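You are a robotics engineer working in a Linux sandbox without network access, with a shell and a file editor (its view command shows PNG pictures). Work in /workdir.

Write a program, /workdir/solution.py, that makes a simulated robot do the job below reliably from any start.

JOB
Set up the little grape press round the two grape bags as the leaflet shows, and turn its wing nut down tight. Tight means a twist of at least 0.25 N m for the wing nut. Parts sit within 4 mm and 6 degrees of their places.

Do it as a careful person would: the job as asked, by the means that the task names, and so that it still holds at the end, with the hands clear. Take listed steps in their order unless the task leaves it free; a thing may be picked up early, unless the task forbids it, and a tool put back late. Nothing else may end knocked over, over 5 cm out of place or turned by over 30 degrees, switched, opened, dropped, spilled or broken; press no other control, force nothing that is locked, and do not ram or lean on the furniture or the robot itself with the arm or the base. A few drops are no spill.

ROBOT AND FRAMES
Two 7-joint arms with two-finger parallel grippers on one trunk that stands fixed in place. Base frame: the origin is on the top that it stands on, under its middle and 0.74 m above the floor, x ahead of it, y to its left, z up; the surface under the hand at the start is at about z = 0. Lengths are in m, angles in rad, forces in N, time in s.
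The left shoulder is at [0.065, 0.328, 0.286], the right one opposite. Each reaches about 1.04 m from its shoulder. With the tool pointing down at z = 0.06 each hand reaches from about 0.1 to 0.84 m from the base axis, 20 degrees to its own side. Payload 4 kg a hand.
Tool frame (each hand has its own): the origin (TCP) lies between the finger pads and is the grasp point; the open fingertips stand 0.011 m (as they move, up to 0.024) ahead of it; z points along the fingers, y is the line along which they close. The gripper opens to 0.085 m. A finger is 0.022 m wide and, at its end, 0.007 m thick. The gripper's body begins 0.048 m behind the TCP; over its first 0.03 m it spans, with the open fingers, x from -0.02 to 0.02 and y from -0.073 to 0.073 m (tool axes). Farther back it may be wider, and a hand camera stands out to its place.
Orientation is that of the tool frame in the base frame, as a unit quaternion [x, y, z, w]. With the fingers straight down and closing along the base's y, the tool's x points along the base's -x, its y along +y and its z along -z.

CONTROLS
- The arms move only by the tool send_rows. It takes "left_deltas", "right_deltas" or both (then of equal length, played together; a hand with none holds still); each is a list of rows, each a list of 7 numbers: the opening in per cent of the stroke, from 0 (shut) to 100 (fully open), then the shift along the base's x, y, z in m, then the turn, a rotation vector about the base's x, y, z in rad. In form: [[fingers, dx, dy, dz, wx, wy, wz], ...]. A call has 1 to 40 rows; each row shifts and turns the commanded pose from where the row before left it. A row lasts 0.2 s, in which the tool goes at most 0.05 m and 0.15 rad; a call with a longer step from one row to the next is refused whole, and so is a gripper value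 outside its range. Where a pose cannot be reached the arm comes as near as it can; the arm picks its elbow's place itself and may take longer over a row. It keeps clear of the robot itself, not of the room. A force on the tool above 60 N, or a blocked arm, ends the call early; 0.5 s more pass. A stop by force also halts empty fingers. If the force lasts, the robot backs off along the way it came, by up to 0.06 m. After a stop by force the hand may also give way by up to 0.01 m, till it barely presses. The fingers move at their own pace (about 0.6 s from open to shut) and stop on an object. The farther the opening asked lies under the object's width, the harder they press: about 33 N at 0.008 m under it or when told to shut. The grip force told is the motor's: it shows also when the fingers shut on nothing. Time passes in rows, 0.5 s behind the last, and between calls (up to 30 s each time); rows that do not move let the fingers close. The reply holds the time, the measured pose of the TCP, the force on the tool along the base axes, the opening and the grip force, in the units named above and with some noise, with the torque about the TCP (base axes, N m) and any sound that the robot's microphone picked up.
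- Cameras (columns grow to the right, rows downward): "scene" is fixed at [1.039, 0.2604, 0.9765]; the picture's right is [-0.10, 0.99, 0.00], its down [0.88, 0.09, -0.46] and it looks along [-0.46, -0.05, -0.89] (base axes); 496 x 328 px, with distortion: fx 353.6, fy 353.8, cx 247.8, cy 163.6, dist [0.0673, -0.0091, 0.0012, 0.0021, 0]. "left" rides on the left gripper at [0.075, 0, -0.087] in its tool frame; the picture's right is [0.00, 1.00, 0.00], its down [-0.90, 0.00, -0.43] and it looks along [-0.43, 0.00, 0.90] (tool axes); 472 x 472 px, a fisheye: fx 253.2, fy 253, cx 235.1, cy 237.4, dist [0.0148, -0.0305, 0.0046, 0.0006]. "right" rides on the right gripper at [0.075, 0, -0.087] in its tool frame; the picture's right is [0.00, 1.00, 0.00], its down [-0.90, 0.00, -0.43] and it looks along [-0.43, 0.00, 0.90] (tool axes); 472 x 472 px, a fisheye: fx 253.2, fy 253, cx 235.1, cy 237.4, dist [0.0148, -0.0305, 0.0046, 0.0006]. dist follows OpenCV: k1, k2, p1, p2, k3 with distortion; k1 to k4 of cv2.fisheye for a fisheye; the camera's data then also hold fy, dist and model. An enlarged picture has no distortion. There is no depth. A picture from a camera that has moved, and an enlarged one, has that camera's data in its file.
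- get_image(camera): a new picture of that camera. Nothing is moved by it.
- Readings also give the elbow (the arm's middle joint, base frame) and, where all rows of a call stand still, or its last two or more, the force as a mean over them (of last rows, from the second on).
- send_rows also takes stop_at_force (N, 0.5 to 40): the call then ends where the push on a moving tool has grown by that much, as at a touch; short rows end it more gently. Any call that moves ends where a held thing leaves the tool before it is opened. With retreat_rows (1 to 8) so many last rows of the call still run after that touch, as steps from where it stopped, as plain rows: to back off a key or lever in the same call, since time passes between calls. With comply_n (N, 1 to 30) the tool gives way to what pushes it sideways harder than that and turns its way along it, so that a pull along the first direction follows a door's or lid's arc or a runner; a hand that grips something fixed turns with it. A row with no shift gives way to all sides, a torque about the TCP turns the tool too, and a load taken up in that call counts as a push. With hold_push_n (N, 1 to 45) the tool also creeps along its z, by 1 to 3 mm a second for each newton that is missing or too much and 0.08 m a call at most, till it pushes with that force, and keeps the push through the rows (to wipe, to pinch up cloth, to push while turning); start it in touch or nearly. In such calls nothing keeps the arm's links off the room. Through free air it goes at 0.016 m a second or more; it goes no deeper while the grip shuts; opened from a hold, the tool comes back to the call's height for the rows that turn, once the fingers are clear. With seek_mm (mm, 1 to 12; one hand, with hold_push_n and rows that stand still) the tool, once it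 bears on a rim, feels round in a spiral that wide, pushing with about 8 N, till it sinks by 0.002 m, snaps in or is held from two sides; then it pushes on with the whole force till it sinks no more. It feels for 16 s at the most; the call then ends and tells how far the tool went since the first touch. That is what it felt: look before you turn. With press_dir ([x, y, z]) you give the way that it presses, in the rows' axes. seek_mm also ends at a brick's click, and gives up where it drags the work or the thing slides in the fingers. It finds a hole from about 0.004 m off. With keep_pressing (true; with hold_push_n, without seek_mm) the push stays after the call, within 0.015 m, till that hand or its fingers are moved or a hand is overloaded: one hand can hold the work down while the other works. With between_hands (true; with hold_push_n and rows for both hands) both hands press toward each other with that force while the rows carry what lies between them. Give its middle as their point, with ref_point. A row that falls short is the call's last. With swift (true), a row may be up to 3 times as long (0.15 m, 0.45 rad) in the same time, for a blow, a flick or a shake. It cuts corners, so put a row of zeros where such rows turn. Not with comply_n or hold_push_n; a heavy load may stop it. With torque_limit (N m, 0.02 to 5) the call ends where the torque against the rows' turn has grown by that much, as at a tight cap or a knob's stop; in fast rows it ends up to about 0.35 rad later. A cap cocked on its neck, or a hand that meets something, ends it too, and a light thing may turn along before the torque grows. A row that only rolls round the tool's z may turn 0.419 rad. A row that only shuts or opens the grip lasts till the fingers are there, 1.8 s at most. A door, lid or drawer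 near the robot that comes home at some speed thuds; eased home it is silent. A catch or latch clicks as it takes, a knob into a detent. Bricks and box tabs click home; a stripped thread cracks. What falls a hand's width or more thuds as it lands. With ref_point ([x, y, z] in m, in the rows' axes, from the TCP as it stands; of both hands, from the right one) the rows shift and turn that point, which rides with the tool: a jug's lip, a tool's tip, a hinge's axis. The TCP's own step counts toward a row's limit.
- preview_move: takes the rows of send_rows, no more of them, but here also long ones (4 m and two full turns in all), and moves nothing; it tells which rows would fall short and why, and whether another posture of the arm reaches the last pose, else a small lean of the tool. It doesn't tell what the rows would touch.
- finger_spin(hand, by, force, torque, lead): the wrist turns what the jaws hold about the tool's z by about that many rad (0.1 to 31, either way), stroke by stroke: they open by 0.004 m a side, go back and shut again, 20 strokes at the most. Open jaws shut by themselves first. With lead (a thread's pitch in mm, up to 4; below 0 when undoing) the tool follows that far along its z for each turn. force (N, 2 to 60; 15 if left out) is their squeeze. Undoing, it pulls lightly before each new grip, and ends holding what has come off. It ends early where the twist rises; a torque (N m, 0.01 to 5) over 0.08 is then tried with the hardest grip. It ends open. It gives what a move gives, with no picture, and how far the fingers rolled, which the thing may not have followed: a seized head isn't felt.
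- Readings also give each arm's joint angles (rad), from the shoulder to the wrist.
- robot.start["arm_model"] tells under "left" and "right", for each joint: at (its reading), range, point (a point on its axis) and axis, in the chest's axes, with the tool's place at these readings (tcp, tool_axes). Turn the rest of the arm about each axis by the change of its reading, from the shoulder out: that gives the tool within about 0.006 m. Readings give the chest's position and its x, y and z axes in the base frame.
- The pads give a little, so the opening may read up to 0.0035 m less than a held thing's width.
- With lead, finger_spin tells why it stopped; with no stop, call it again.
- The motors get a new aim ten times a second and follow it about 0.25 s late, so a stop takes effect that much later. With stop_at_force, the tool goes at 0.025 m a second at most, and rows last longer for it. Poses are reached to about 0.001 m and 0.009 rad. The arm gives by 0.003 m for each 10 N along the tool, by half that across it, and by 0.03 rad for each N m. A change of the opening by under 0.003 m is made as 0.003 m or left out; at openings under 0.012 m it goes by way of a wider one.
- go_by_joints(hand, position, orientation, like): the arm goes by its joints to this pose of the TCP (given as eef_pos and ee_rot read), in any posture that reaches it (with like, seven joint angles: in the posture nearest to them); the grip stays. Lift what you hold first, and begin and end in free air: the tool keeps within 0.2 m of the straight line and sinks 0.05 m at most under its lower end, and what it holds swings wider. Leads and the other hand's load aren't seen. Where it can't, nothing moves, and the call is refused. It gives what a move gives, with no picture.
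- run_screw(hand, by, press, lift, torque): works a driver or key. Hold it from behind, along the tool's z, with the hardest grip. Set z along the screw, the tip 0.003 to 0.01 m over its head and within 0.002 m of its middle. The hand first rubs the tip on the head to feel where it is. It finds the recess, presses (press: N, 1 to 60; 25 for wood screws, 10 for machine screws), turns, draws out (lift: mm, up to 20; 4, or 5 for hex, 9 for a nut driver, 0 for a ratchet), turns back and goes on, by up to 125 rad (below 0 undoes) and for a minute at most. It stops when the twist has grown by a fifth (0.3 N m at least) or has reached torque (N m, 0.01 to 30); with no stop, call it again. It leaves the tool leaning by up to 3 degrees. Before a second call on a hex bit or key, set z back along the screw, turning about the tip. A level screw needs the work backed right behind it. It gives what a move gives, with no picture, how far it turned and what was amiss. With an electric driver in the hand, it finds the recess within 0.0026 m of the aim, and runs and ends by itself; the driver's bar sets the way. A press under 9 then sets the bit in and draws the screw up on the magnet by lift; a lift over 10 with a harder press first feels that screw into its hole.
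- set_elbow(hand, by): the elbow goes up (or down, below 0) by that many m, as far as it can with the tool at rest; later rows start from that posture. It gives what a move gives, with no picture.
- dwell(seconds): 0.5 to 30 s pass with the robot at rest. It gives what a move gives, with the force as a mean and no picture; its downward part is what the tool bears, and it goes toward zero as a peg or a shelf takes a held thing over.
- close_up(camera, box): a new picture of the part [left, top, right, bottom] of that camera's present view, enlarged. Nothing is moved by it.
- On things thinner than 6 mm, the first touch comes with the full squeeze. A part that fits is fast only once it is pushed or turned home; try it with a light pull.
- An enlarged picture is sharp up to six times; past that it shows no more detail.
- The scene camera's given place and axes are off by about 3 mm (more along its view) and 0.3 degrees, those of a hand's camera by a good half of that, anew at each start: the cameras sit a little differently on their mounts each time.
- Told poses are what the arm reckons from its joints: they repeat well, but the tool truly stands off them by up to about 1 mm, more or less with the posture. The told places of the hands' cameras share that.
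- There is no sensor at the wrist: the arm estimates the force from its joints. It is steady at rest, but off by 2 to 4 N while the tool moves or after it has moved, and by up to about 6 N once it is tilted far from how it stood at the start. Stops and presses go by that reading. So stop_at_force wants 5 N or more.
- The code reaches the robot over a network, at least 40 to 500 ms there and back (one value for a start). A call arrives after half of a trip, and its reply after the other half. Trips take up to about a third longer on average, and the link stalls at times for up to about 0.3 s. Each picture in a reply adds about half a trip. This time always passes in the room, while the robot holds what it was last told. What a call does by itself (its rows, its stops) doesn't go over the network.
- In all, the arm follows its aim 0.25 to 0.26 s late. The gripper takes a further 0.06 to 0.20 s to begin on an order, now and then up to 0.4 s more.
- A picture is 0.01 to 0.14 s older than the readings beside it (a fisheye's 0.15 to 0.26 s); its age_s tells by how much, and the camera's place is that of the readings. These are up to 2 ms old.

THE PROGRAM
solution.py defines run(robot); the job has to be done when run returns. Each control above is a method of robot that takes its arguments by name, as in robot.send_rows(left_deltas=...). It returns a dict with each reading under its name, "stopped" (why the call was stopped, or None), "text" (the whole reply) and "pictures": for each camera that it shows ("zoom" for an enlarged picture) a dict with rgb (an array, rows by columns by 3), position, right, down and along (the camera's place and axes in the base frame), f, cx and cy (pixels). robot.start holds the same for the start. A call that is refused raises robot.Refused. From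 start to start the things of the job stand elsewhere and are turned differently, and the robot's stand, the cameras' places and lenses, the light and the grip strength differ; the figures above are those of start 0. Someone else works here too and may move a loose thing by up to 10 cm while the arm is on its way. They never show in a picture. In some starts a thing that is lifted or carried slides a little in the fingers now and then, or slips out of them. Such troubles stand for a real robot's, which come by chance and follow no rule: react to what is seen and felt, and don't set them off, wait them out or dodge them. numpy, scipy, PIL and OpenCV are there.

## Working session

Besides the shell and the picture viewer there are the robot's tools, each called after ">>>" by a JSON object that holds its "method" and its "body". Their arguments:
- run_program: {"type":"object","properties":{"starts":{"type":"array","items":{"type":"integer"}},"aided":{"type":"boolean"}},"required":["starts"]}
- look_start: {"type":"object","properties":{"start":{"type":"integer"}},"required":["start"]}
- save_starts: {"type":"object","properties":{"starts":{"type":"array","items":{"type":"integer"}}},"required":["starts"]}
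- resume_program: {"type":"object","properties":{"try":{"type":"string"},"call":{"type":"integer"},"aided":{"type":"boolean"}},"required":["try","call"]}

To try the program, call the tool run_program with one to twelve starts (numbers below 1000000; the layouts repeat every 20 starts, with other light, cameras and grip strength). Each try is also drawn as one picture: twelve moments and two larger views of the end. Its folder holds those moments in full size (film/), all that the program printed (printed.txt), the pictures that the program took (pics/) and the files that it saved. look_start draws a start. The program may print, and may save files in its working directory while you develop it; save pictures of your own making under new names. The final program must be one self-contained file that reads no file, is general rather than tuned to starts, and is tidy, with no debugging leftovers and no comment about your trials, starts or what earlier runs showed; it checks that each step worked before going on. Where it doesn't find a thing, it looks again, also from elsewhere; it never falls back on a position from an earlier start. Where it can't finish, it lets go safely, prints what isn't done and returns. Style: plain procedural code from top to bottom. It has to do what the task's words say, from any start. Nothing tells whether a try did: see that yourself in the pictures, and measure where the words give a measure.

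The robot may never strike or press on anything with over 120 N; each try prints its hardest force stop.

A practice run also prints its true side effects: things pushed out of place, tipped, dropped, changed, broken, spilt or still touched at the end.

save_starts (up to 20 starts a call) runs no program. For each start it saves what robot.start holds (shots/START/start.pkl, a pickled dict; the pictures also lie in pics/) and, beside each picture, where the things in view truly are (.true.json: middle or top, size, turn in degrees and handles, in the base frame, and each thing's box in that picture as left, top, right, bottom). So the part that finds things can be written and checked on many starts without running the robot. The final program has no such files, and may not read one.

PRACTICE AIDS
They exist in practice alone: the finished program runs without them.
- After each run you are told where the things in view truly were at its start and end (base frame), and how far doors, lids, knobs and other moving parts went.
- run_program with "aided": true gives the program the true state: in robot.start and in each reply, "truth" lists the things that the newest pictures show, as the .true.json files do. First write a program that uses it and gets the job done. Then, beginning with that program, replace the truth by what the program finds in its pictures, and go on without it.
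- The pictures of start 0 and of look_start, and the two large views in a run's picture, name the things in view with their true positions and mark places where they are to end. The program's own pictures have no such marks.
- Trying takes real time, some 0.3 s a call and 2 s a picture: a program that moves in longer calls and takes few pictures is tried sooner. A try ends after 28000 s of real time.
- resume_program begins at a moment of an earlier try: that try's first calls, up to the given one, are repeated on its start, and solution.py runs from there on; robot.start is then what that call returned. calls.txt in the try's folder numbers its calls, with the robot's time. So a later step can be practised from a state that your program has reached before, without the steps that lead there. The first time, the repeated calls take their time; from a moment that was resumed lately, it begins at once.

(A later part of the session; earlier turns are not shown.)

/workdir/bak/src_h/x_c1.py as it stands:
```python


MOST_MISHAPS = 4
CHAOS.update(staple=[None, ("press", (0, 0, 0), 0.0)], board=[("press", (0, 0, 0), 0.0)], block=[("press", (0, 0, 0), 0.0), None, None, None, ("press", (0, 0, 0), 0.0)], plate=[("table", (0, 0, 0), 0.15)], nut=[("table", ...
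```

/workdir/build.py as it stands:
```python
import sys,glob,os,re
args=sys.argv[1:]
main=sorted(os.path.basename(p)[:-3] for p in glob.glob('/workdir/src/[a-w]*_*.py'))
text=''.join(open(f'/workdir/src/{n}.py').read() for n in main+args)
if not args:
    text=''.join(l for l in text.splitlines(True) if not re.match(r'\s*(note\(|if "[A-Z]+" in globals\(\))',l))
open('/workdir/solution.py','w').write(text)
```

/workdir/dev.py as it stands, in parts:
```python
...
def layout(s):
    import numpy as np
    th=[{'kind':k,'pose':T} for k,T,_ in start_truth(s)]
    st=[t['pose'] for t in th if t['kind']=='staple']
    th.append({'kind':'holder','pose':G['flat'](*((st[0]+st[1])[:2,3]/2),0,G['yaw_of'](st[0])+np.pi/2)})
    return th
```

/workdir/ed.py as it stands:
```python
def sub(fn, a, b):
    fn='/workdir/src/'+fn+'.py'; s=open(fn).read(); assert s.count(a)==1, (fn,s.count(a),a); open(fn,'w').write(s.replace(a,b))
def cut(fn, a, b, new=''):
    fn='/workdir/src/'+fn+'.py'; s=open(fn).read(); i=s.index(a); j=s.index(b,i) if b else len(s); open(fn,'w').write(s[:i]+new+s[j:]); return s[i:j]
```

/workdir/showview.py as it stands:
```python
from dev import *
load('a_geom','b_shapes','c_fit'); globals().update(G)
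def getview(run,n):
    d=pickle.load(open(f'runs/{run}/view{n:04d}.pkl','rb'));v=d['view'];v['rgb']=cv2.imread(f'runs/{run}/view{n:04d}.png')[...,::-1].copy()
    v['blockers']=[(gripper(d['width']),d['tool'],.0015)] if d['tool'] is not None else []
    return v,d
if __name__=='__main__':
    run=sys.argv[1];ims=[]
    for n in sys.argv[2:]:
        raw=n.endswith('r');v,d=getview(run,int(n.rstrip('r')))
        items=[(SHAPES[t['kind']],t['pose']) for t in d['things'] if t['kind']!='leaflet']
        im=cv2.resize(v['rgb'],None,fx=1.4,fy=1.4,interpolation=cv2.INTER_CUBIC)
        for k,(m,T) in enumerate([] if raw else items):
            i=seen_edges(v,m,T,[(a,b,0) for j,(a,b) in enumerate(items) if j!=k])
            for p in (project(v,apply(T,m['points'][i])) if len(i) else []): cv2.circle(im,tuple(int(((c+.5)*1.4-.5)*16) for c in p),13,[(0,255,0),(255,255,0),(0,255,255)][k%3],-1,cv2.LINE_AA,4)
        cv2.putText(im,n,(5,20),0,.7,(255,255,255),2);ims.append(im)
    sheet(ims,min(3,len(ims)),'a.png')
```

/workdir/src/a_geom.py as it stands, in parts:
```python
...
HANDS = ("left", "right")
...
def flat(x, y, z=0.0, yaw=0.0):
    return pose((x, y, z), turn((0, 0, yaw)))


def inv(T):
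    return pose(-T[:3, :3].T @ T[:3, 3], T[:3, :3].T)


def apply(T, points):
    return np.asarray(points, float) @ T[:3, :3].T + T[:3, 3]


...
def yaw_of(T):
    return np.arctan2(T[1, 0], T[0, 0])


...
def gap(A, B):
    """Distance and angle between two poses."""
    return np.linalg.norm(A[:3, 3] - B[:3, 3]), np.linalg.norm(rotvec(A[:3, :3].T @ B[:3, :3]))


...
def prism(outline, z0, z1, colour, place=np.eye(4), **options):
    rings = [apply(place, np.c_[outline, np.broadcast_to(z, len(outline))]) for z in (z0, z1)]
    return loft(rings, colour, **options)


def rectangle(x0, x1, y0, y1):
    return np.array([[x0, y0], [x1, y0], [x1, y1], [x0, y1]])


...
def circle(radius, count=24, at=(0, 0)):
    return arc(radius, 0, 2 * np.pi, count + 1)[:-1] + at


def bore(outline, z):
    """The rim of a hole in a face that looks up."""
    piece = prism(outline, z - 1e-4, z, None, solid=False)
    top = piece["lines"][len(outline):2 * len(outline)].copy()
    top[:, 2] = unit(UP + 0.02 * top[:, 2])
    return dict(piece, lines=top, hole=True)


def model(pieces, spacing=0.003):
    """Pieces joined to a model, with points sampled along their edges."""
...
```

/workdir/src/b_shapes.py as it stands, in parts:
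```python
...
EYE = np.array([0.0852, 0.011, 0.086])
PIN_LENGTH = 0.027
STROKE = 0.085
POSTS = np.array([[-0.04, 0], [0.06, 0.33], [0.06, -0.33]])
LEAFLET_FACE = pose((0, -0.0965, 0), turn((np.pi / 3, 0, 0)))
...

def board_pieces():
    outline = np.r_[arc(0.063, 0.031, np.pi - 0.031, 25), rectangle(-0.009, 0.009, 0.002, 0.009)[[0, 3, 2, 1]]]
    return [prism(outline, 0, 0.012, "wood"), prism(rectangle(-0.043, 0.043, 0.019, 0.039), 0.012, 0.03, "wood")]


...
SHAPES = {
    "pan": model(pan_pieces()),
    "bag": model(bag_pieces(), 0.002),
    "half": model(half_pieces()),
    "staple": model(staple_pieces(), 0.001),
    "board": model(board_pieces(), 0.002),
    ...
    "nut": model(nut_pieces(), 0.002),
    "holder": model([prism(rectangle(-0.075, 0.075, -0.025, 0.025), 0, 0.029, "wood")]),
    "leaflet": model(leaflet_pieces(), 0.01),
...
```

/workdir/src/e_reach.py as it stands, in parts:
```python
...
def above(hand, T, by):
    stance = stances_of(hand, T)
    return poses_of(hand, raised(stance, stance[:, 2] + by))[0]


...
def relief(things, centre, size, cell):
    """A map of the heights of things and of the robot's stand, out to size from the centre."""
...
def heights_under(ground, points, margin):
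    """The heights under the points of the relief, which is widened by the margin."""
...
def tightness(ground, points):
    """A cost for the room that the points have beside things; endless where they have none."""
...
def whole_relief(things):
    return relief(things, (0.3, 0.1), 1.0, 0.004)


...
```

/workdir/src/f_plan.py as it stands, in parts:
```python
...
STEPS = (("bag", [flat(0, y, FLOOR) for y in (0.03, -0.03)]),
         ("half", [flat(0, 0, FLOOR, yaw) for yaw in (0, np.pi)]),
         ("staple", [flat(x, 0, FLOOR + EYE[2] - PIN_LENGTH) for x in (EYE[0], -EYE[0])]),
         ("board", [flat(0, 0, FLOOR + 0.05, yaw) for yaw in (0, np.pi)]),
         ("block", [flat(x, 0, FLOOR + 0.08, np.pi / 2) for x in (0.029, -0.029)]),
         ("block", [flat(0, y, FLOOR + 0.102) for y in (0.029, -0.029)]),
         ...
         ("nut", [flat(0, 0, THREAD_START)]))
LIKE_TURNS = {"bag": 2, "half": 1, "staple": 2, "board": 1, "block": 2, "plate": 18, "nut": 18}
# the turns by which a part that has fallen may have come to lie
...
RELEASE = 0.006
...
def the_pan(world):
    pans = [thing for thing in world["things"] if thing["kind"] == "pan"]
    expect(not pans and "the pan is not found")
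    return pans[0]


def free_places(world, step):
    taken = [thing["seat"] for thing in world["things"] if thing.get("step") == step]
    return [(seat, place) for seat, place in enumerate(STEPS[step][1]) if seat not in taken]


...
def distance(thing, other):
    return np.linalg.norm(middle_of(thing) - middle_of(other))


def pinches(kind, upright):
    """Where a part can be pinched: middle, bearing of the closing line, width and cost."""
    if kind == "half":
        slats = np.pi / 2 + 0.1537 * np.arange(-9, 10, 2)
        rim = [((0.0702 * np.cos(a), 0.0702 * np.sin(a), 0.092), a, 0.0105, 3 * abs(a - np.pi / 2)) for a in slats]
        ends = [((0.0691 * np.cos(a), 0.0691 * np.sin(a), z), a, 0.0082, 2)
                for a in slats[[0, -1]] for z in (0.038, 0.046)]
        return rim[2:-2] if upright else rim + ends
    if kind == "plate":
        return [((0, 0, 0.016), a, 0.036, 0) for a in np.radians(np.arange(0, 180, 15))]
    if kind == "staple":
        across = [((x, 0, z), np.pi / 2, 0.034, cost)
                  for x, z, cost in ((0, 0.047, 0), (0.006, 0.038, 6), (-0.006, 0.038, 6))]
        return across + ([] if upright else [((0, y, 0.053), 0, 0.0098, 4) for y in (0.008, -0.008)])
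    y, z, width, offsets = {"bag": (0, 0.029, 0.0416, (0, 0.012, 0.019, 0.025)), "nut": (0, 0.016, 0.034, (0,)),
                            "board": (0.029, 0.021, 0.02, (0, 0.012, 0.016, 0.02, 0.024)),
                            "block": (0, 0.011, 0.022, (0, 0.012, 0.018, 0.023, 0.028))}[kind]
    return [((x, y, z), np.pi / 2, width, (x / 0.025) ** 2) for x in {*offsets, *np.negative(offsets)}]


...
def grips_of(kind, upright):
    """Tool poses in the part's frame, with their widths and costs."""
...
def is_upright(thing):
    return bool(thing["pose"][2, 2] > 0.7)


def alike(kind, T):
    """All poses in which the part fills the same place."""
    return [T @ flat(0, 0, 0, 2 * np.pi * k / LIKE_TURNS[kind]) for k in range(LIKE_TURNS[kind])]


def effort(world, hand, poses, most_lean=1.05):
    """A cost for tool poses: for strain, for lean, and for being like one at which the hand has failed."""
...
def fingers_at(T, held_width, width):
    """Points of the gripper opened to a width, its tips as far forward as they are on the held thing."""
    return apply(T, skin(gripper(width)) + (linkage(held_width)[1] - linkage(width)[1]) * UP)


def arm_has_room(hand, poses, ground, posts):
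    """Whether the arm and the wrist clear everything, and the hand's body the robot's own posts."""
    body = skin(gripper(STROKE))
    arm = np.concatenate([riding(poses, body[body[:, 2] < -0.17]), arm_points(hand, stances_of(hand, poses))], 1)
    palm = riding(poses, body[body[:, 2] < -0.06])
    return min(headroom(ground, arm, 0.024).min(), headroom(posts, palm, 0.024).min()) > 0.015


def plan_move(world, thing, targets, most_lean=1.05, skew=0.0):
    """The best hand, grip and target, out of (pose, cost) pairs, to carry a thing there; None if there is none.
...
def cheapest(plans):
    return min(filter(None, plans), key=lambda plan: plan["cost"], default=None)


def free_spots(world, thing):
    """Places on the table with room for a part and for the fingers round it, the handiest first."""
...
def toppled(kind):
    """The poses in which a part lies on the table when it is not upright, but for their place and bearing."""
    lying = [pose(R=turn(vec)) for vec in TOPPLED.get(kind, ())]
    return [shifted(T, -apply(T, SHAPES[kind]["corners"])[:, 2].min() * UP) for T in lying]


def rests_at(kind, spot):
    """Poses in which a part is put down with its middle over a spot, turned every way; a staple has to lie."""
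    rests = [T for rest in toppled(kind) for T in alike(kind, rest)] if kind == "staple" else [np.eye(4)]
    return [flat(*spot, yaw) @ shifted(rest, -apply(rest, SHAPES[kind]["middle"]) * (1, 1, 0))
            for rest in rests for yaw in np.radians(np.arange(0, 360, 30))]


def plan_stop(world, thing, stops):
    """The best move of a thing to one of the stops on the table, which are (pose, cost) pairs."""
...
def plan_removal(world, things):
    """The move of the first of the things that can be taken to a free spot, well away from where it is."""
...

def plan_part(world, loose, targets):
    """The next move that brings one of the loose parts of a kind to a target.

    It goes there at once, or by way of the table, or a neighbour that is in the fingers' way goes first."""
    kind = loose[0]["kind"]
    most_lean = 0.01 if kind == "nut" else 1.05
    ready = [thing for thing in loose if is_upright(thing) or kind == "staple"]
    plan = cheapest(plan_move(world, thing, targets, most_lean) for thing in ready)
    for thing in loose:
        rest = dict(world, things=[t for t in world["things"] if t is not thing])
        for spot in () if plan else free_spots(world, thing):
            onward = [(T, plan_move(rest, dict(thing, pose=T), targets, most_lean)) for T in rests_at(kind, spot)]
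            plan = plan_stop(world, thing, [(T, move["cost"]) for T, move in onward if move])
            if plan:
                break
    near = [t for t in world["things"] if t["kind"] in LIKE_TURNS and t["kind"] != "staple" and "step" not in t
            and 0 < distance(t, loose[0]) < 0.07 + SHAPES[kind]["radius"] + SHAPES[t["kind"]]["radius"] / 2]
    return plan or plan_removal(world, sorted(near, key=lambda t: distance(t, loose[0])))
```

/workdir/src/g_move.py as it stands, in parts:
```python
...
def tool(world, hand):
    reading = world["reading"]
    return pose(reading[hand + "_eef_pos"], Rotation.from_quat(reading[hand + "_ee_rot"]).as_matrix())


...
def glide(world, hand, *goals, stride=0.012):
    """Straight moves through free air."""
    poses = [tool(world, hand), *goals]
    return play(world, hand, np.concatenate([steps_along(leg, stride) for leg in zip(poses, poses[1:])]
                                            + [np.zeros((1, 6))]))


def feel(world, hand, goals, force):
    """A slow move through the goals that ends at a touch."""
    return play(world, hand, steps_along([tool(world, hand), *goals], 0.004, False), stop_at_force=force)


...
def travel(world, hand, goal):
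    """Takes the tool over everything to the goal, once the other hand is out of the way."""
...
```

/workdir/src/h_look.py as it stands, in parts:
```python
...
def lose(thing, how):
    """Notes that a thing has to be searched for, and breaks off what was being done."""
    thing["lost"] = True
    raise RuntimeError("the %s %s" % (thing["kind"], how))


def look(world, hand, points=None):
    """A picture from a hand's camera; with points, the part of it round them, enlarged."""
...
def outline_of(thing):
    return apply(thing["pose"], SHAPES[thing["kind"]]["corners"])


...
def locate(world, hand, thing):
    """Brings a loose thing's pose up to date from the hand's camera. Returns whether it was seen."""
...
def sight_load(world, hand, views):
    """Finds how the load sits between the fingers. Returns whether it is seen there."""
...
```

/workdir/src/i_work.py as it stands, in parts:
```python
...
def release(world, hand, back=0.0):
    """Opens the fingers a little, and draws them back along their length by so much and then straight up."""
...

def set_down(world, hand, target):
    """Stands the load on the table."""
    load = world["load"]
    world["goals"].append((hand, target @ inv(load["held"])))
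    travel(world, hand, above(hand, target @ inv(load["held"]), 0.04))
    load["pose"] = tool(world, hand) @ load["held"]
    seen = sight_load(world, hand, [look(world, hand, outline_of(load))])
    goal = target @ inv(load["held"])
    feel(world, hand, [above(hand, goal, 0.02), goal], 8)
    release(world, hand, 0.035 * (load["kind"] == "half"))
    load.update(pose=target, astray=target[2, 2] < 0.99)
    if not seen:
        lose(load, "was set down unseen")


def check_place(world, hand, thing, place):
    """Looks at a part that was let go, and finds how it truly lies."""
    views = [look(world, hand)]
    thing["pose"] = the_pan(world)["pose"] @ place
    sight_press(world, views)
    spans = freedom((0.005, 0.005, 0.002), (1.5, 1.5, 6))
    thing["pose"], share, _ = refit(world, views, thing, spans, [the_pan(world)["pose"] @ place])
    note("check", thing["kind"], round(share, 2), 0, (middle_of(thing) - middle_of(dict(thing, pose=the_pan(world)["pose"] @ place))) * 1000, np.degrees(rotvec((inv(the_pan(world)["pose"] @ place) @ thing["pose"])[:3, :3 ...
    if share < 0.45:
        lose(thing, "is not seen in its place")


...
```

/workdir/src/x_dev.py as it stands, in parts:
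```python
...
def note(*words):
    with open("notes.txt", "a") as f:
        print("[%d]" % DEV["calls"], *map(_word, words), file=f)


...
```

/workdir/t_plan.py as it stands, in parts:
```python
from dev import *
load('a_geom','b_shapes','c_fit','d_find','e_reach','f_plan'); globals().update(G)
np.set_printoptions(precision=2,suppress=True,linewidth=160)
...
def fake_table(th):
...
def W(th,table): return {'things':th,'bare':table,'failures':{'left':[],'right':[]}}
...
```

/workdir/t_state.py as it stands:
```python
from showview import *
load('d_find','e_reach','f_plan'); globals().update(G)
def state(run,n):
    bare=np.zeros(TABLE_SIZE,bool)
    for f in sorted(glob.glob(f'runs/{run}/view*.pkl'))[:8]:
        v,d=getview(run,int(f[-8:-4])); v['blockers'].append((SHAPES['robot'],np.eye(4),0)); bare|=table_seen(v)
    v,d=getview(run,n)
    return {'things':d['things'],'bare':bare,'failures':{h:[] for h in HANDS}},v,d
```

```bash
cd /workdir && cp -r src bak/src_j && python - <<'E'
from ed import *
sub('b_shapes','''PIN_LENGTH = 0.027
''','''PIN_LENGTH = 0.027
SLOTS = (0.042, -0.042)
''')
sub('b_shapes','''def board_pieces():''','''def holder_pieces():
    holes = [bore(circle(0.0036, 16, (x + pin, 0)), 0.029) for x in SLOTS for pin in (EYE[1], -EYE[1])]
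    return [prism(rectangle(-0.075, 0.075, -0.025, 0.025), 0, 0.029, "wood"), *holes]


def board_pieces():''')
sub('b_shapes','''model([prism(rectangle(-0.075, 0.075, -0.025, 0.025), 0, 0.029, "wood")]),''','''model(holder_pieces()),''')
sub('f_plan','''"plate": 18, "nut": 18}''','''"plate": 18, "nut": 18, "holder": 2}''')
cut('f_plan','def plan_part(',None,'''def plan_transfer(world, loose, targets):
    """The next move that brings one of the loose parts of a kind to a target, at once or by way of the table."""
    kind = loose[0]["kind"]
    most_lean = 0.01 if kind == "nut" else 1.05
    ready = [thing for thing in loose if is_upright(thing) or kind == "staple"]
    plan = cheapest(plan_move(world, thing, targets, most_lean) for thing in ready)
    for thing in loose:
        rest = dict(world, things=[t for t in world["things"] if t is not thing])
        for spot in () if plan else free_spots(world, thing):
            onward = [(T, plan_move(rest, dict(thing, pose=T), targets, most_lean)) for T in rests_at(kind, spot)]
            plan = plan_stop(world, thing, [(T, move["cost"]) for T, move in onward if move])
            if plan:
                break
    return plan


def free_slots(world):
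    """The poses in which a staple stands in the free holes of the holder."""
    holders, staples = ([t["pose"] for t in world["things"] if t["kind"] == kind] for kind in ("holder", "staple"))
    slots = [T @ flat(x, 0, 0.004, yaw) for T in holders for x in SLOTS for yaw in (np.pi / 2, -np.pi / 2)]
    return [slot for slot in slots if all(gap(slot, T)[0] > 0.02 for T in staples)]


def plan_part(world, loose, targets):
    """The next move towards a target.

    Where there is none, a fallen staple is first stood up in its holder, or a neighbour is taken out of the way."""
    first, plan, slots = loose[0], plan_transfer(world, loose, targets), free_slots(world)
    if not plan and slots and first["kind"] == "staple" and not is_upright(first):
        plan = plan_transfer(world, [first], [(T, 0) for T in slots])
        if plan and "stop" not in plan:
            plan["stop"] = slots[plan["choice"]]
    near = [t for t in world["things"] if t["kind"] in dict(STEPS) and t["kind"] != "staple" and "step" not in t
            and 0 < distance(t, first) < 0.07 + SHAPES[first["kind"]]["radius"] + SHAPES[t["kind"]]["radius"] / 2]
    return plan or plan_removal(world, sorted(near, key=lambda t: distance(t, first)))
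''')
cut('i_work','def set_down(','def check_place','''def set_down(world, hand, target):
    """Stands the load on the table, or a staple in its holder."""
    load = world["load"]
    world["goals"].append((hand, target @ inv(load["held"])))
    travel(world, hand, above(hand, target @ inv(load["held"]), 0.04))
    load["pose"] = tool(world, hand) @ load["held"]
    seen = sight_load(world, hand, [look(world, hand, outline_of(load))])
    if load["kind"] == "staple" and target[2, 2] > 0.99:
        holder = [thing for thing in world["things"] if thing["kind"] == "holder"][0]
        if not locate(world, hand, holder):
            lose(holder, "is not where it was")
        target = min(free_slots(world), key=lambda slot: sum(gap(slot, target)))
    goal = target @ inv(load["held"])
    feel(world, hand, [above(hand, goal, 0.032), goal], 8)
    note("set down", (tool(world, hand)[:3, 3] - goal[:3, 3]) * 1000, world["reading"]["stopped"] and world["reading"]["stopped"][:40])
    if tool(world, hand)[2, 3] > goal[2, 3] + 0.015:
        glide(world, hand, above(hand, goal, 0.04))
        raise RuntimeError("the %s cannot be set down there" % load["kind"])
    release(world, hand, 0.035 * (load["kind"] == "half"))
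    load.update(pose=target, astray=target[2, 2] < 0.99)
    if not seen:
        lose(load, "was set down unseen")


''')
E
cat > t_126.py <<'E'
from t_state import *
w,v,d=state('030_start126',161)
st=[t for t in w['things'] if t['kind']=='staple' and 'step' not in t][0]
pan=the_pan(w)['pose']
targets=[(T,0) for _,P in free_places(w,2) for T in alike('staple',pan@P)]
for k in range(4):
    t0=time.time();p=plan_part(w,[st],targets)
    print(p['hand'],round(p['cost'],1),'stop' in p and p['stop'][:3,2:].T.round(2).tolist(),round(time.time()-t0))
    if 'stop' not in p: break
    st['pose']=p['stop']
E
python t_126.py; python showview.py 030_start126 161
cat > t_lying2.py <<'E'
from t_plan import *
rng=np.random.default_rng(int(sys.argv[1]))
for s in map(int,sys.argv[2:]):
    out=[]
    for n in range(4):
        th=layout(s);pan=[t for t in th if t['kind']=='pan'][0]['pose'];table=fake_table(th)
        for k,places in STEPS[:2]:
            for P,t in zip(places,[t for t in th if t['kind']==k]): t['pose']=pan@P;t['step']=0
        t,o=[t for t in th if t['kind']=='staple'];o['pose']=pan@STEPS[2][1][1-n%2];o['step']=2
        w=W(th,table);g=whole_relief([u for u in th if u is not t])
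        src,dst=t['pose'][:2,3],(pan@STEPS[2][1][n%2])[:2,3]
        while 1:
            p=src+(dst-src)*rng.uniform()+rng.normal(size=2)*.04
            T=flat(*p,0,rng.uniform(0,6.3))@toppled('staple')[0]
            if heights_under(g,apply(T,SHAPES['staple']['corners']),0.004).max()==0: break
        t['pose']=T;t0=time.time();way=''
        for k in range(6):
            p=plan_part(w,[t],[(T,0) for T in alike('staple',pan@STEPS[2][1][n%2])])
            if not p: way+='NONE%s'%T[:2,3];break
            way+=p['hand'][0]+('%.0f '%p['cost'])
            if 'stop' not in p: break
            way+= 'H ' if p['stop'][2,2]>.9 and p['thing'] is t else 'T ' if p['thing'] is t else 'N '
            p['thing']['pose']=p['stop']
        out.append(way+'%.0fs'%(time.time()-t0))
    print(s,out,flush=True)
E
nproc; (for g in "0 1 2 3 4" "5 6 7 8 9" "10 11 12 13 14" "15 16 17 18 19"; do OMP_NUM_THREADS=1 timeout 550 python t_lying2.py 0 $g & done; wait)
```

```text
2
15 ['l13 1s', 'r11 1s', 'l23 T l11 24s', 'r11 0s']
5 ['l23 T l11 27s', 'NONE[ 0.58 -0.1 ]200s', 'l12 0s', 'l12 0s']
16 ['r24 T r12 25s', 'r13 T r12 20s', 'NONE[ 0.52 -0.04]179s', 'NONE[ 0.51 -0.2 ]173s']
10 ['NONE[ 0.58 -0.11]203s', 'NONE[ 0.43 -0.05]199s', 'l13 T l11 22s', 'l12 0s']
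17 ['l11 0s', 'r11 1s', 'l13 0s', 'r11 1s']
11 ['l14 1s', 'l11 1s', 'l12 0s', 'l11 0s']
18 ['l10 0s', 'l11 0s', 'l13 T l11 22s', 'l12 0s']
12 ['l12 0s', 'l12 0s', 'l23 T l14 17s', 'r13 T r11 21s']
19 ['r13 T l11 23s', 'r11 0s', 'l11 1s', 'l11 1s']
Still running in the background as job /tmp/bash_jobs.1000/e4fe4d09d563 (pid 9365).Traceback (most recent call last):
  File "/workdir/t_126.py", line 8, in <module>
    print(p['hand'],round(p['cost'],1),'stop' in p and p['stop'][:3,2:].T.round(2).tolist(),round(time.time()-t0))
          ~^^^^^^^^
TypeError: 'NoneType' object is not subscriptable
```

View /workdir/v/a.png

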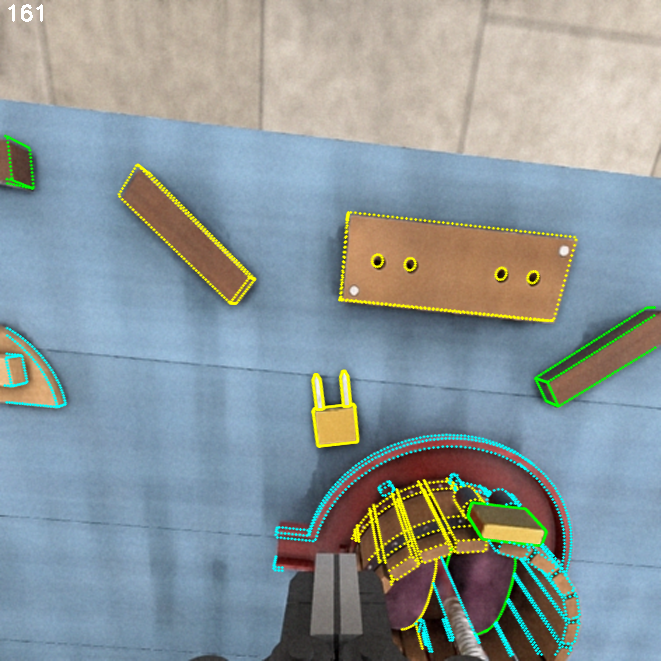

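```bash
cd /workdir && kill -- -$(cat /tmp/bash_jobs.1000/e4fe4d09d563/pid); cat /tmp/bash_jobs.1000/e4fe4d09d563/stdout | tail -5; cat > t_126.py <<'E'
from t_state import *
w,v,d=state('030_start126',161)
st=[t for t in w['things'] if t['kind']=='staple' and 'step' not in t][0]
slots=free_slots(w);print([s[:3,3] for s in slots])
grips,widths,costs=grips_of('staple',False)
rest=[t for t in w['things'] if t is not st]
there=relief(rest,slots[0][:3,3],.3,.001);whole,posts=whole_relief(rest),whole_relief([])
lean=np.degrees(np.arccos(np.clip(-grips[:,2,2],-1,1)))
for k,S in enumerate(slots):
  for hand in HANDS:
    e=effort(w,hand,S@grips);ok=[]
    for i in np.flatnonzero(np.isfinite(e)&(lean>29)&(widths>.03)&(costs<.1)):
        T=S@grips[i]
        ok.append((int(lean[i]), 'low' if T[2,0]<0 else 'up', tightness(there,fingers_at(T,widths[i],widths[i]+RELEASE)), arm_has_room(hand,T[None],whole,posts)))
    print(k,hand,ok)
E
python t_126.py
```

```text
11 ['l14 1s', 'l11 1s', 'l12 0s', 'l11 0s']
18 ['l10 0s', 'l11 0s', 'l13 T l11 22s', 'l12 0s']
12 ['l12 0s', 'l12 0s', 'l23 T l14 17s', 'r13 T r11 21s']
19 ['r13 T l11 23s', 'r11 0s', 'l11 1s', 'l11 1s']
13 ['l12 1s', 'l24 T r12 20s', 'l25 T l12 18s', 'l24 T r12 13s']
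[array([0.58136382, 0.34397922, 0.004     ]), array([0.58136382, 0.34397922, 0.004     ]), array([0.5816746, 0.2599798, 0.004    ]), array([0.5816746, 0.2599798, 0.004    ])]
0 left [(54, 'up', inf, np.False_), (48, 'up', 0.4, np.False_), (42, 'up', 0.0, np.True_), (36, 'up', 0.0, np.True_), (29, 'up', 0.0, np.True_), (29, 'low', 0.0, np.True_), (36, 'low', 0.0, np.True_)]
0 right [(59, 'up', inf, np.False_), (54, 'up', inf, np.False_), (54, 'low', inf, np.False_), (59, 'low', inf, np.False_)]
1 left [(54, 'up', inf, np.False_), (48, 'up', 0.4, np.False_), (42, 'up', 0.0, np.True_), (36, 'up', 0.0, np.True_), (29, 'up', 0.0, np.True_), (29, 'low', 0.0, np.True_), (36, 'low', 0.0, np.True_)]
1 right [(54, 'low', inf, np.False_), (59, 'low', inf, np.False_), (59, 'up', inf, np.False_), (54, 'up', inf, np.False_)]
2 left [(59, 'up', inf, np.False_), (54, 'up', inf, np.False_), (48, 'up', inf, np.False_), (42, 'up', inf, np.False_), (36, 'up', 3.0, np.True_), (29, 'up', 0.0, np.True_), (29, 'low', 0.0, np.True_), (36, 'low', 0.0, np.True_)]
2 right [(59, 'up', inf, np.False_), (54, 'up', inf, np.False_), (48, 'up', inf, np.False_), (42, 'up', inf, np.False_), (36, 'up', 3.0, np.True_), (29, 'up', 0.0, np.True_), (29, 'low', inf, np.True_), (36, 'low', inf, np.True_), (42, 'low', inf, np.False_), (48, 'low', inf, np.False_), (54, 'low', inf, np.False_), (59, 'low', inf, np.False_)]
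3 left [(59, 'up', inf, np.False_), (54, 'up', inf, np.False_), (48, 'up', inf, np.False_), (42, 'up', inf, np.False_), (36, 'up', 3.0, np.True_), (29, 'up', 0.0, np.True_), (29, 'low', 0.0, np.True_), (36, 'low', 0.0, np.True_)]
3 right [(29, 'low', inf, np.True_), (36, 'low', inf, np.True_), (42, 'low', inf, np.False_), (48, 'low', inf, np.False_), (54, 'low', inf, np.False_), (59, 'low', inf, np.False_), (59, 'up', inf, np.False_), (54, 'up', inf, np.False_), (48, 'up', inf, np.False_), (42, 'up', inf, np.False_), (36, 'up', 3.0, np.True_), (29, 'up', 0.0, np.True_)]
```

```bash
cd /workdir && cat > t_126.py <<'E'
from t_state import *
w,v,d=state('030_start126',161)
st=[t for t in w['things'] if t['kind']=='staple' and 'step' not in t][0]
slots=free_slots(w)
grips,widths,costs=grips_of('staple',False)
rest=[t for t in w['things'] if t is not st]
there=relief(rest,slots[0][:3,3],.3,.001);whole,posts=whole_relief(rest),whole_relief([])
lean=np.degrees(np.arccos(np.clip(-grips[:,2,2],-1,1)))
T0=flat(.4,0)@toppled('staple')[0]
g=relief([dict(st,pose=T0)],(.4,0),.3,.001)
for i in range(len(grips)):
    P=T0@grips[i]
    if -P[2,2]>np.cos(1.05) and lean[i]<61 and widths[i]>.03:
        F=fingers_at(P,widths[i],widths[i]+.012)
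        t=tightness(g,F)
        if np.isfinite(t): print(i,grips[i][:3,3].round(3),int(lean[i]),'cam z',P[2,0].round(2),costs[i].round(1),t,F[:,2].min().round(4), arm_has_room('left',P[None],whole_relief([]),posts), [(float(effort(w,'left',(S@grips[i])[None])[0].round(1)),tightness(there,fingers_at(S@grips[i],widths[i],widths[i]+RELEASE)),bool(arm_has_room('left',(S@grips[i])[None],whole,posts))) for S in slots])
E
python t_126.py
```

```text
947 [-0.021  0.     0.055] 42 cam z 0.74 7.7 0.4 0.0021 True [(inf, 0.0, True), (inf, inf, True), (inf, 0.0, True), (inf, inf, False)]
951 [-0.023  0.     0.053] 48 cam z 0.67 7.7 0.4 0.0028 True [(inf, 0.0, True), (inf, inf, False), (inf, 0.0, True), (inf, inf, False)]
955 [-0.024  0.     0.051] 54 cam z 0.59 7.7 0.4 0.0036 True [(inf, 0.0, False), (inf, inf, False), (inf, 0.0, False), (inf, inf, False)]
959 [-0.025  0.     0.049] 59 cam z 0.5 7.7 0.4 0.0045 True [(inf, 0.0, False), (inf, inf, False), (inf, 0.0, False), (inf, inf, False)]
1083 [-0.025  0.     0.049] 59 cam z -0.5 7.7 0.4 0.0045 True [(inf, 0.0, False), (inf, inf, False), (inf, 0.0, False), (inf, inf, False)]
1087 [-0.024  0.     0.051] 54 cam z -0.59 7.7 0.4 0.0036 True [(inf, 0.0, False), (inf, inf, False), (inf, 0.0, False), (inf, inf, False)]
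1091 [-0.023  0.     0.053] 48 cam z -0.67 7.7 0.4 0.0028 True [(inf, 0.0, True), (3.8, inf, False), (inf, 0.0, True), (3.1, inf, False)]
1095 [-0.021  0.     0.055] 42 cam z -0.74 7.7 0.4 0.0021 False [(inf, 0.0, True), (2.0, 0.0, True), (inf, 0.0, True), (1.6, inf, False)]
```

```bash
cd /workdir && python - <<'E'
from ed import *
sub('f_plan','''        across = [((x, 0, z), np.pi / 2, 0.034, cost)
                  for x, z, cost in ((0, 0.047, 0), (0.006, 0.038, 6), (-0.006, 0.038, 6))]
        return across + ([] if upright else [((0, y, 0.053), 0, 0.0098, 4) for y in (0.008, -0.008)])
''','''        high = [((x, 0, 0.038), np.pi / 2, 0.034, 1000 * abs(x)) for x in (0.006, -0.006, 0.0075, -0.0075)]
        faces = [((0, y, 0.053), 0, 0.0098, 4) for y in (0.008, -0.008)]
        return [((0, 0, 0.047), np.pi / 2, 0.034, 0)] + ([] if upright else high + faces)
''')
E
cat > t_126.py <<'E'
from t_state import *
w,v,d=state('030_start126',161)
st=[t for t in w['things'] if t['kind']=='staple' and 'step' not in t][0]
pan=the_pan(w)['pose']
targets=[(T,0) for _,P in free_places(w,2) for T in alike('staple',pan@P)]
for k in range(4):
    t0=time.time();p=plan_part(w,[st],targets)
    print(p['hand'],round(p['cost'],1),'stop' in p and p['stop'][:3,2:].T.round(2).tolist(),round(time.time()-t0))
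    if 'stop' not in p: break
    st['pose']=p['stop']
E
export OMP_NUM_THREADS=1; python t_126.py &  timeout 500 python t_lying2.py 0 10 5 16 0 1 2; wait
```

```text
left 21.0 [[-0.5, 0.87, 0.0], [0.39, 0.62, 0.0]] 57
left 13.7 [[0.0, 0.0, 1.0], [0.58, 0.34, 0.0]] 36
left 0.9 False 0
10 ['NONE[ 0.58 -0.11]114s', 'NONE[ 0.43 -0.05]117s', 'l16 0s', 'l12 0s']
```

```bash
cd /workdir && cat > t_dbg.py <<'E'
from t_plan import *
for s,n in ((10,0),(10,1),(5,1),(16,0),(16,1)):
    th=layout(s);pan=[t for t in th if t['kind']=='pan'][0]['pose'];table=fake_table(th)
    for k,places in STEPS[:2]:
        for P,t in zip(places,[t for t in th if t['kind']==k]): t['pose']=pan@P;t['step']=0
    t,o=[t for t in th if t['kind']=='staple'];o['pose']=pan@STEPS[2][1][1-n%2];o['step']=2
    rest=[u for u in th if u is not t];w=W(rest,table)
    print(s,n,'pan',pan[:2,3],np.degrees(yaw_of(pan)).round(),'holder',th[-1]['pose'][:2,3],np.degrees(yaw_of(th[-1]['pose'])).round())
    grips,widths,costs=grips_of('staple',False);lean=np.degrees(np.arccos(np.clip(-grips[:,2,2],-1,1)))
    T0=flat(.4,0)@toppled('staple')[0];g=relief([dict(t,pose=T0)],(.4,0),.3,.001);whole,posts=whole_relief(rest),whole_relief([])
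    ok=[i for i in range(len(grips)) if -(T0@grips[i])[2,2]>np.cos(1.05) and lean[i]<61 and widths[i]>.03 and np.isfinite(tightness(g,fingers_at(T0@grips[i],widths[i],widths[i]+.012)))]
    if s==10 and n==0: print([(int(lean[i]),(T0@grips[i])[2,0].round(1),costs[i].round(1)) for i in ok])
    for name,S in [('seat',T) for T in alike('staple',pan@STEPS[2][1][n])]+[('slot',T) for T in free_slots(w)]:
        there=relief(rest,S[:3,3],.3,.001)
        for hand in HANDS:
            r=[]
            for i in ok:
                T=S@grips[i]
                r.append('e' if not np.isfinite(effort(w,hand,T[None])[0]) else 'f' if not np.isfinite(tightness(there,fingers_at(T,widths[i],widths[i]+RELEASE))) else 'a' if not arm_has_room(hand,T[None],whole,posts) else '#')
            print('  ',name,hand[0],''.join(r),end='')
        print()
E
python t_dbg.py
```

```text
10 0 pan [0.42 0.08] 47.0 holder [ 0.55 -0.06] -135.0
[(42, np.float64(0.7), np.float64(7.7)), (48, np.float64(0.7), np.float64(7.7)), (54, np.float64(0.6), np.float64(7.7)), (59, np.float64(0.5), np.float64(7.7)), (59, np.float64(-0.5), np.float64(7.7)), (54, np.float64(-0.6), np.float64(7.7)), (48, np.float64(-0.7), np.float64(7.7)), (42, np.float64(-0.7), np.float64(7.7)), (29, np.float64(0.9), np.float64(9.2)), (36, np.float64(0.8), np.float64(9.2)), (42, np.float64(0.7), np.float64(9.2)), (48, np.float64(0.7), np.float64(8.2)), (48, np.float64(0.7), np.float64(9.2)), (54, np.float64(0.6), np.float64(8.2)), (54, np.float64(0.6), np.float64(9.2)), (59, np.float64(0.5), np.float64(8.2)), (59, np.float64(0.5), np.float64(9.2)), (59, np.float64(-0.5), np.float64(8.2)), (59, np.float64(-0.5), np.float64(9.2)), (54, np.float64(-0.6), np.float64(8.2)), (54, np.float64(-0.6), np.float64(9.2)), (48, np.float64(-0.7), np.float64(8.2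)), (48, np.float64(-0.7), np.float64(9.2)), (42, np.float64(-0.7), np.float64(9.2))]
   seat l ffffffffffffffffffffffff   seat r eeeeffffeeeeeeeeefffffff
   seat l ########################   seat r eeeeeeeeeeeeeeeeeeeeeeee
   slot l eeeeffffeeeeeeeeefffffff   slot r ffffffffffffffffffffffff
   slot l eeeeeeeeeeeeeeeeeeeeeeee   slot r ###a#########f#faf#f####
   slot l eeeeffffeeeeeeeeefffffff   slot r ffffffffffffffffffffffff
   slot l eeeeeeeeeeeeeeeeeeeeeeee   slot r ###ee########f#eeeef####
10 1 pan [0.42 0.08] 47.0 holder [ 0.55 -0.06] -135.0
   seat l ########################   seat r eeeeeeeeeeeeeeeeeeeeeeee
   seat l ffffffffffffffffffffffff   seat r eeeeeeeeffeeeeeeeeeeeeee
   slot l eeeeffffeeeeeeeeefffffff   slot r ffffffffffffffffffffffff
   slot l eeeeeeeeeeeeeeeeeeeeeeee   slot r ###a#########f#faf#f####
   slot l eeeeffffeeeeeeeeefffffff   slot r ffffffffffffffffffffffff
   slot l eeeeeeeeeeeeeeeeeeeeeeee   slot r ###ee########f#eeeef####
5 1 pan [0.41 0.13] -132.0 holder [ 0.55 -0.06] -135.0
   seat l ########################   seat r eeeeeeeeeeeeeeeeeeeeeeee
   seat l ffffffffffffffffffffffff   seat r eeeeffffeeeeeeeeefffffff
   slot l eeeefff#eeeeeeeeeffffff#   slot r fffffff##ffffffffffffff#
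   slot l eeeeeeeeeeeeeeeeeeeeeeee   slot r ###a#########f#faf#f####
   slot l eeeefffaeeeeeeeeeffffffa   slot r fffffffafffffffffffffffa
   slot l eeeeeeeeeeeeeeeeeeeeeeee   slot r ###ee########f#eeeef####
16 0 pan [ 0.4  -0.09] 87.0 holder [ 0.58 -0.1 ] -90.0
   seat l ffeeeefffffffeeeeeeeefff   seat r fffefffffffffffeefffffff
   seat l ####e############ee#####   seat r ##eeee#######eeeeeeee###
   slot l ffffffffffffffffffffffff   slot r eeeeffffffeeeeeeefffffff
   slot l eeeeeeeeeeeeeeeeeeeeeeee   slot r eeeeeeee#eeeeeeeeeeeeeee
   slot l fffefffffffffffeefffffff   slot r feeefffffffeeeeeefffffff
   slot l eeeeeeeeeeeeeeeeeeeeeeee   slot r eeeeeeeeeeeeeeeeeeeeeeee
16 1 pan [ 0.4  -0.09] 87.0 holder [ 0.58 -0.1 ] -90.0
   seat l eeeeeeeeeeeeeeeeeeeeeeee   seat r ####e############ee#####
   seat l ffffffffffffffffffffffff   seat r ffffffffffffffffffffffff
   slot l ffffffffffffffffffffffff   slot r eeeeffffffeeeeeeefffffff
   slot l eeeeeeeeeeeeeeeeeeeeeeee   slot r eeeeeeee#eeeeeeeeeeeeeee
   slot l fffefffffffffffeefffffff   slot r feeefffffffeeeeeefffffff
   slot l eeeeeeeeeeeeeeeeeeeeeeee   slot r eeeeeeeeeeeeeeeeeeeeeeee
```

```bash
cd /workdir && cat src/x_chaos.py src/x_c1.py; cat t_drops.py | head -30; python t_drops.py 2>/dev/null | tail -50
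```

```text
# dev only: deliberate drops
CHAOS = {}


def chaos_drop(world, hand, spec, place):
    load = world["load"]; kind = load["kind"]
    rng = np.random.default_rng(DEV["calls"])
    where, tip, height = spec
    if where == "place":
        rise = HOVER[kind] * UP
        travel(world, hand, shifted(target_of(world, kind, place), rise) @ inv(load["held"]))
        goal = aim(world, hand, place) @ inv(load["held"])
        glide(world, hand, shifted(goal, rise), stride=0.008)
        feel(world, hand, [shifted(goal, height * UP)], 8)
        note("CHAOS", kind, spec)
        set_jaws(world, hand, max(load["width"], jaw_width(world, hand)) + 0.008)
        glide(world, hand, above(hand, tool(world, hand), 0.06))
        raise RuntimeError("chaos drop")
    if where == "press":
        T = shifted(the_pan(world)["pose"] @ place, np.r_[rng.normal(size=2) * 0.02, HOVER[kind] + height])
        T = twisted(T, np.r_[0, 0, 0, tip], apply(T, SHAPES[kind]["middle"]))
        goal = T @ inv(load["held"])
    else:
        best = None
        for spot in free_spots(world, load)[:2]:
            for yaw in np.arange(0, 6.28, 0.3):
                T = flat(*spot, yaw) @ pose(R=turn(tip))
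                T = shifted(T, (height - apply(T, SHAPES[kind]["corners"])[:, 2].min()) * UP)
                e = effort(world, hand, (T @ inv(load["held"]))[None], 1.4)[0]
                if best is None or e < best[0]:
                    best = (e, T)
        goal = best[1] @ inv(load["held"])
    note("CHAOS", kind, spec)
    travel(world, hand, goal)
    set_jaws(world, hand, 0.07)
    glide(world, hand, above(hand, tool(world, hand), 0.06))
    raise RuntimeError("chaos drop")


_lower = lower
def lower(world, hand, place, drop):
    todo = CHAOS.get(world["load"]["kind"], [])
    if todo:
        spec = todo.pop(0)
        if spec:
            chaos_drop(world, hand, spec, place)
    _lower(world, hand, place, drop)


MOST_MISHAPS = 4
CHAOS.update(bag=[("place", 0, 0.02)], half=[None, ("place", 0, 0.02)], staple=[None, ("place", 0, 0.02)], board=[None, ("place", 0, 0.03)], block=[None, None, ("place", 0, 0.015)], plate=[("place", 0, 0.03)], nut=[("place", 0, 0.004)])
import glob,re,json
for f in sorted(glob.glob('runs/*/notes.txt')):
    L=open(f).read().split('\n');plan=None
    for i,l in enumerate(L):
        if ' plan ' in l: plan=l
        if 'TROUBLE' in l and ('left the tool' in l or 'has left the fingers' in l) and plan:
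            n=lambda s:int(s[1:s.index(']')])
            print(f[5:-10],plan.split()[2],n(l)-n(plan),re.search(r'\[[-\d., ]+\]',plan[6:]).group(0),re.search(r'row \d+|$',l).group(0),l[l.rindex('['):] if l.endswith(']') else '')
019_start23 bag 8 [0.615, 0.247, 0.0] row 9 [0.589, 0.233, 0.084]
019_start23 bag 10 [0.615, 0.247, 0.0]  [0.589, 0.233, 0.084]
019_start23 bag 9 [0.27, 0.045, 0.0] row 8 [0.273, 0.016, 0.081]
019_start23 half 10 [0.517, 0.41, 0.0] row 7 [0.418, 0.347, 0.147]
019_start29 half 11 [0.487, 0.466, 0.0] row 10 [0.628, 0.298, 0.146]
019_start30 bag 10 [0.425, -0.159, 0.0] row 6 [0.411, -0.131, 0.08]
019_start30 plate 12 [-0.048, -0.235, 0.0] row 32 [-0.058, -0.204, 0.164]
019_start33 board 10 [0.419, -0.027, 0.0] row 26 [0.305, 0.123, 0.079]
022_start13 bag 12 [0.344, 0.134, 0.0] row 11 [0.39, 0.177, 0.12]
022_start4 half 10 [0.598, 0.369, 0.0] row 10 [0.568, 0.397, 0.138]
023_start46 plate 10 [0.197, -0.138, 0.0] row 17 [0.255, -0.04, 0.057]
023_start49 plate 8 [0.079, -0.109, 0.0] row 6 [0.079, -0.11, 0.057]
023_start54 half 13 [0.161, 0.063, 0.0] row 10 [0.317, 0.062, 0.182]
023_start54 block 10 [0.721, 0.156, 0.0] row 10 [0.595, 0.171, 0.056]
023_start57 board 8 [0.453, 0.717, 0.0] row 6 [0.425, 0.695, 0.066]
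023_start57 block 9 [0.58, -0.012, 0.0] row 6 [0.559, -0.022, 0.058]
024_start58 board 10 [0.802, 0.335, 0.0] row 19 [0.43, 0.295, 0.077]
024_start58 block 11 [0.673, 0.241, 0.0] row 9 [0.679, 0.222, 0.053]
024_start58 half 11 [0.379, 0.112, 0.039] row 17 [0.372, 0.049, 0.333]
024_start58 bag 11 [0.362, 0.135, 0.04] row 5 [0.339, 0.118, 0.192]
024_start60 block 10 [0.861, 0.313, 0.0] row 12 [0.67, 0.207, 0.058]
025_start63 block 10 [0.83, 0.416, 0.0] row 17 [0.517, 0.351, 0.059]
026_start65 block 10 [0.801, 0.198, 0.0] row 8 [0.753, 0.211, 0.052]
026_start70 plate 10 [-0.045, -0.233, 0.0] row 6 [-0.053, -0.225, 0.06]
026_start75 staple 10 [0.581, 0.343, 0.004] row 15 [0.507, 0.458, 0.107]
028_start104 plate 10 [0.019, -0.148, 0.0] row 8 [0.098, -0.119, 0.06]
028_start109 staple 8 [0.581, 0.046, 0.004] row 9 [0.581, 0.044, 0.109]
028_start109 plate 10 [0.08, -0.109, 0.0] row 16 [0.22, 0.14, 0.058]
028_start109 plate 10 [0.167, 0.081, 0.0] row 17 [0.277, -0.012, 0.06]
029_start122 board 8 [0.26, -0.068, 0.0] row 6 [0.293, -0.052, 0.067]
029_start122 block 8 [0.505, 0.444, 0.0] row 6 [0.495, 0.419, 0.053]
030_start125 board 10 [0.73, 0.335, 0.0] row 20 [0.634, 0.349, 0.066]
030_start125 board 10 [0.662, 0.384, 0.0] row 14 [0.566, 0.35, 0.067]
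030_start125 board 8 [0.611, 0.393, 0.0] row 6 [0.59, 0.364, 0.066]
030_start125 board 10 [0.611, 0.397, 0.0] row 6 [0.558, 0.309, 0.066]
030_start126 staple 10 [0.581, 0.259, 0.004] row 13 [0.452, 0.408, 0.11]
030_start128 plate 10 [-0.034, -0.137, 0.0] row 9 [0.064, -0.124, 0.062]
030_start131 nut 10 [0.632, 0.509, 0.0] row 22 [0.343, 0.272, 0.125]
030_start134 half 11 [0.16, 0.063, 0.0] row 16 [0.305, 0.078, 0.183]
030_start134 block 10 [0.167, -0.125, 0.0] row 34 [0.233, 0.044, 0.055]
030_start137 staple 10 [0.581, 0.342, 0.004] row 9 [0.572, 0.393, 0.112]
```

```bash
cd /workdir && python build.py x_dev
```

```text
(no output)
```

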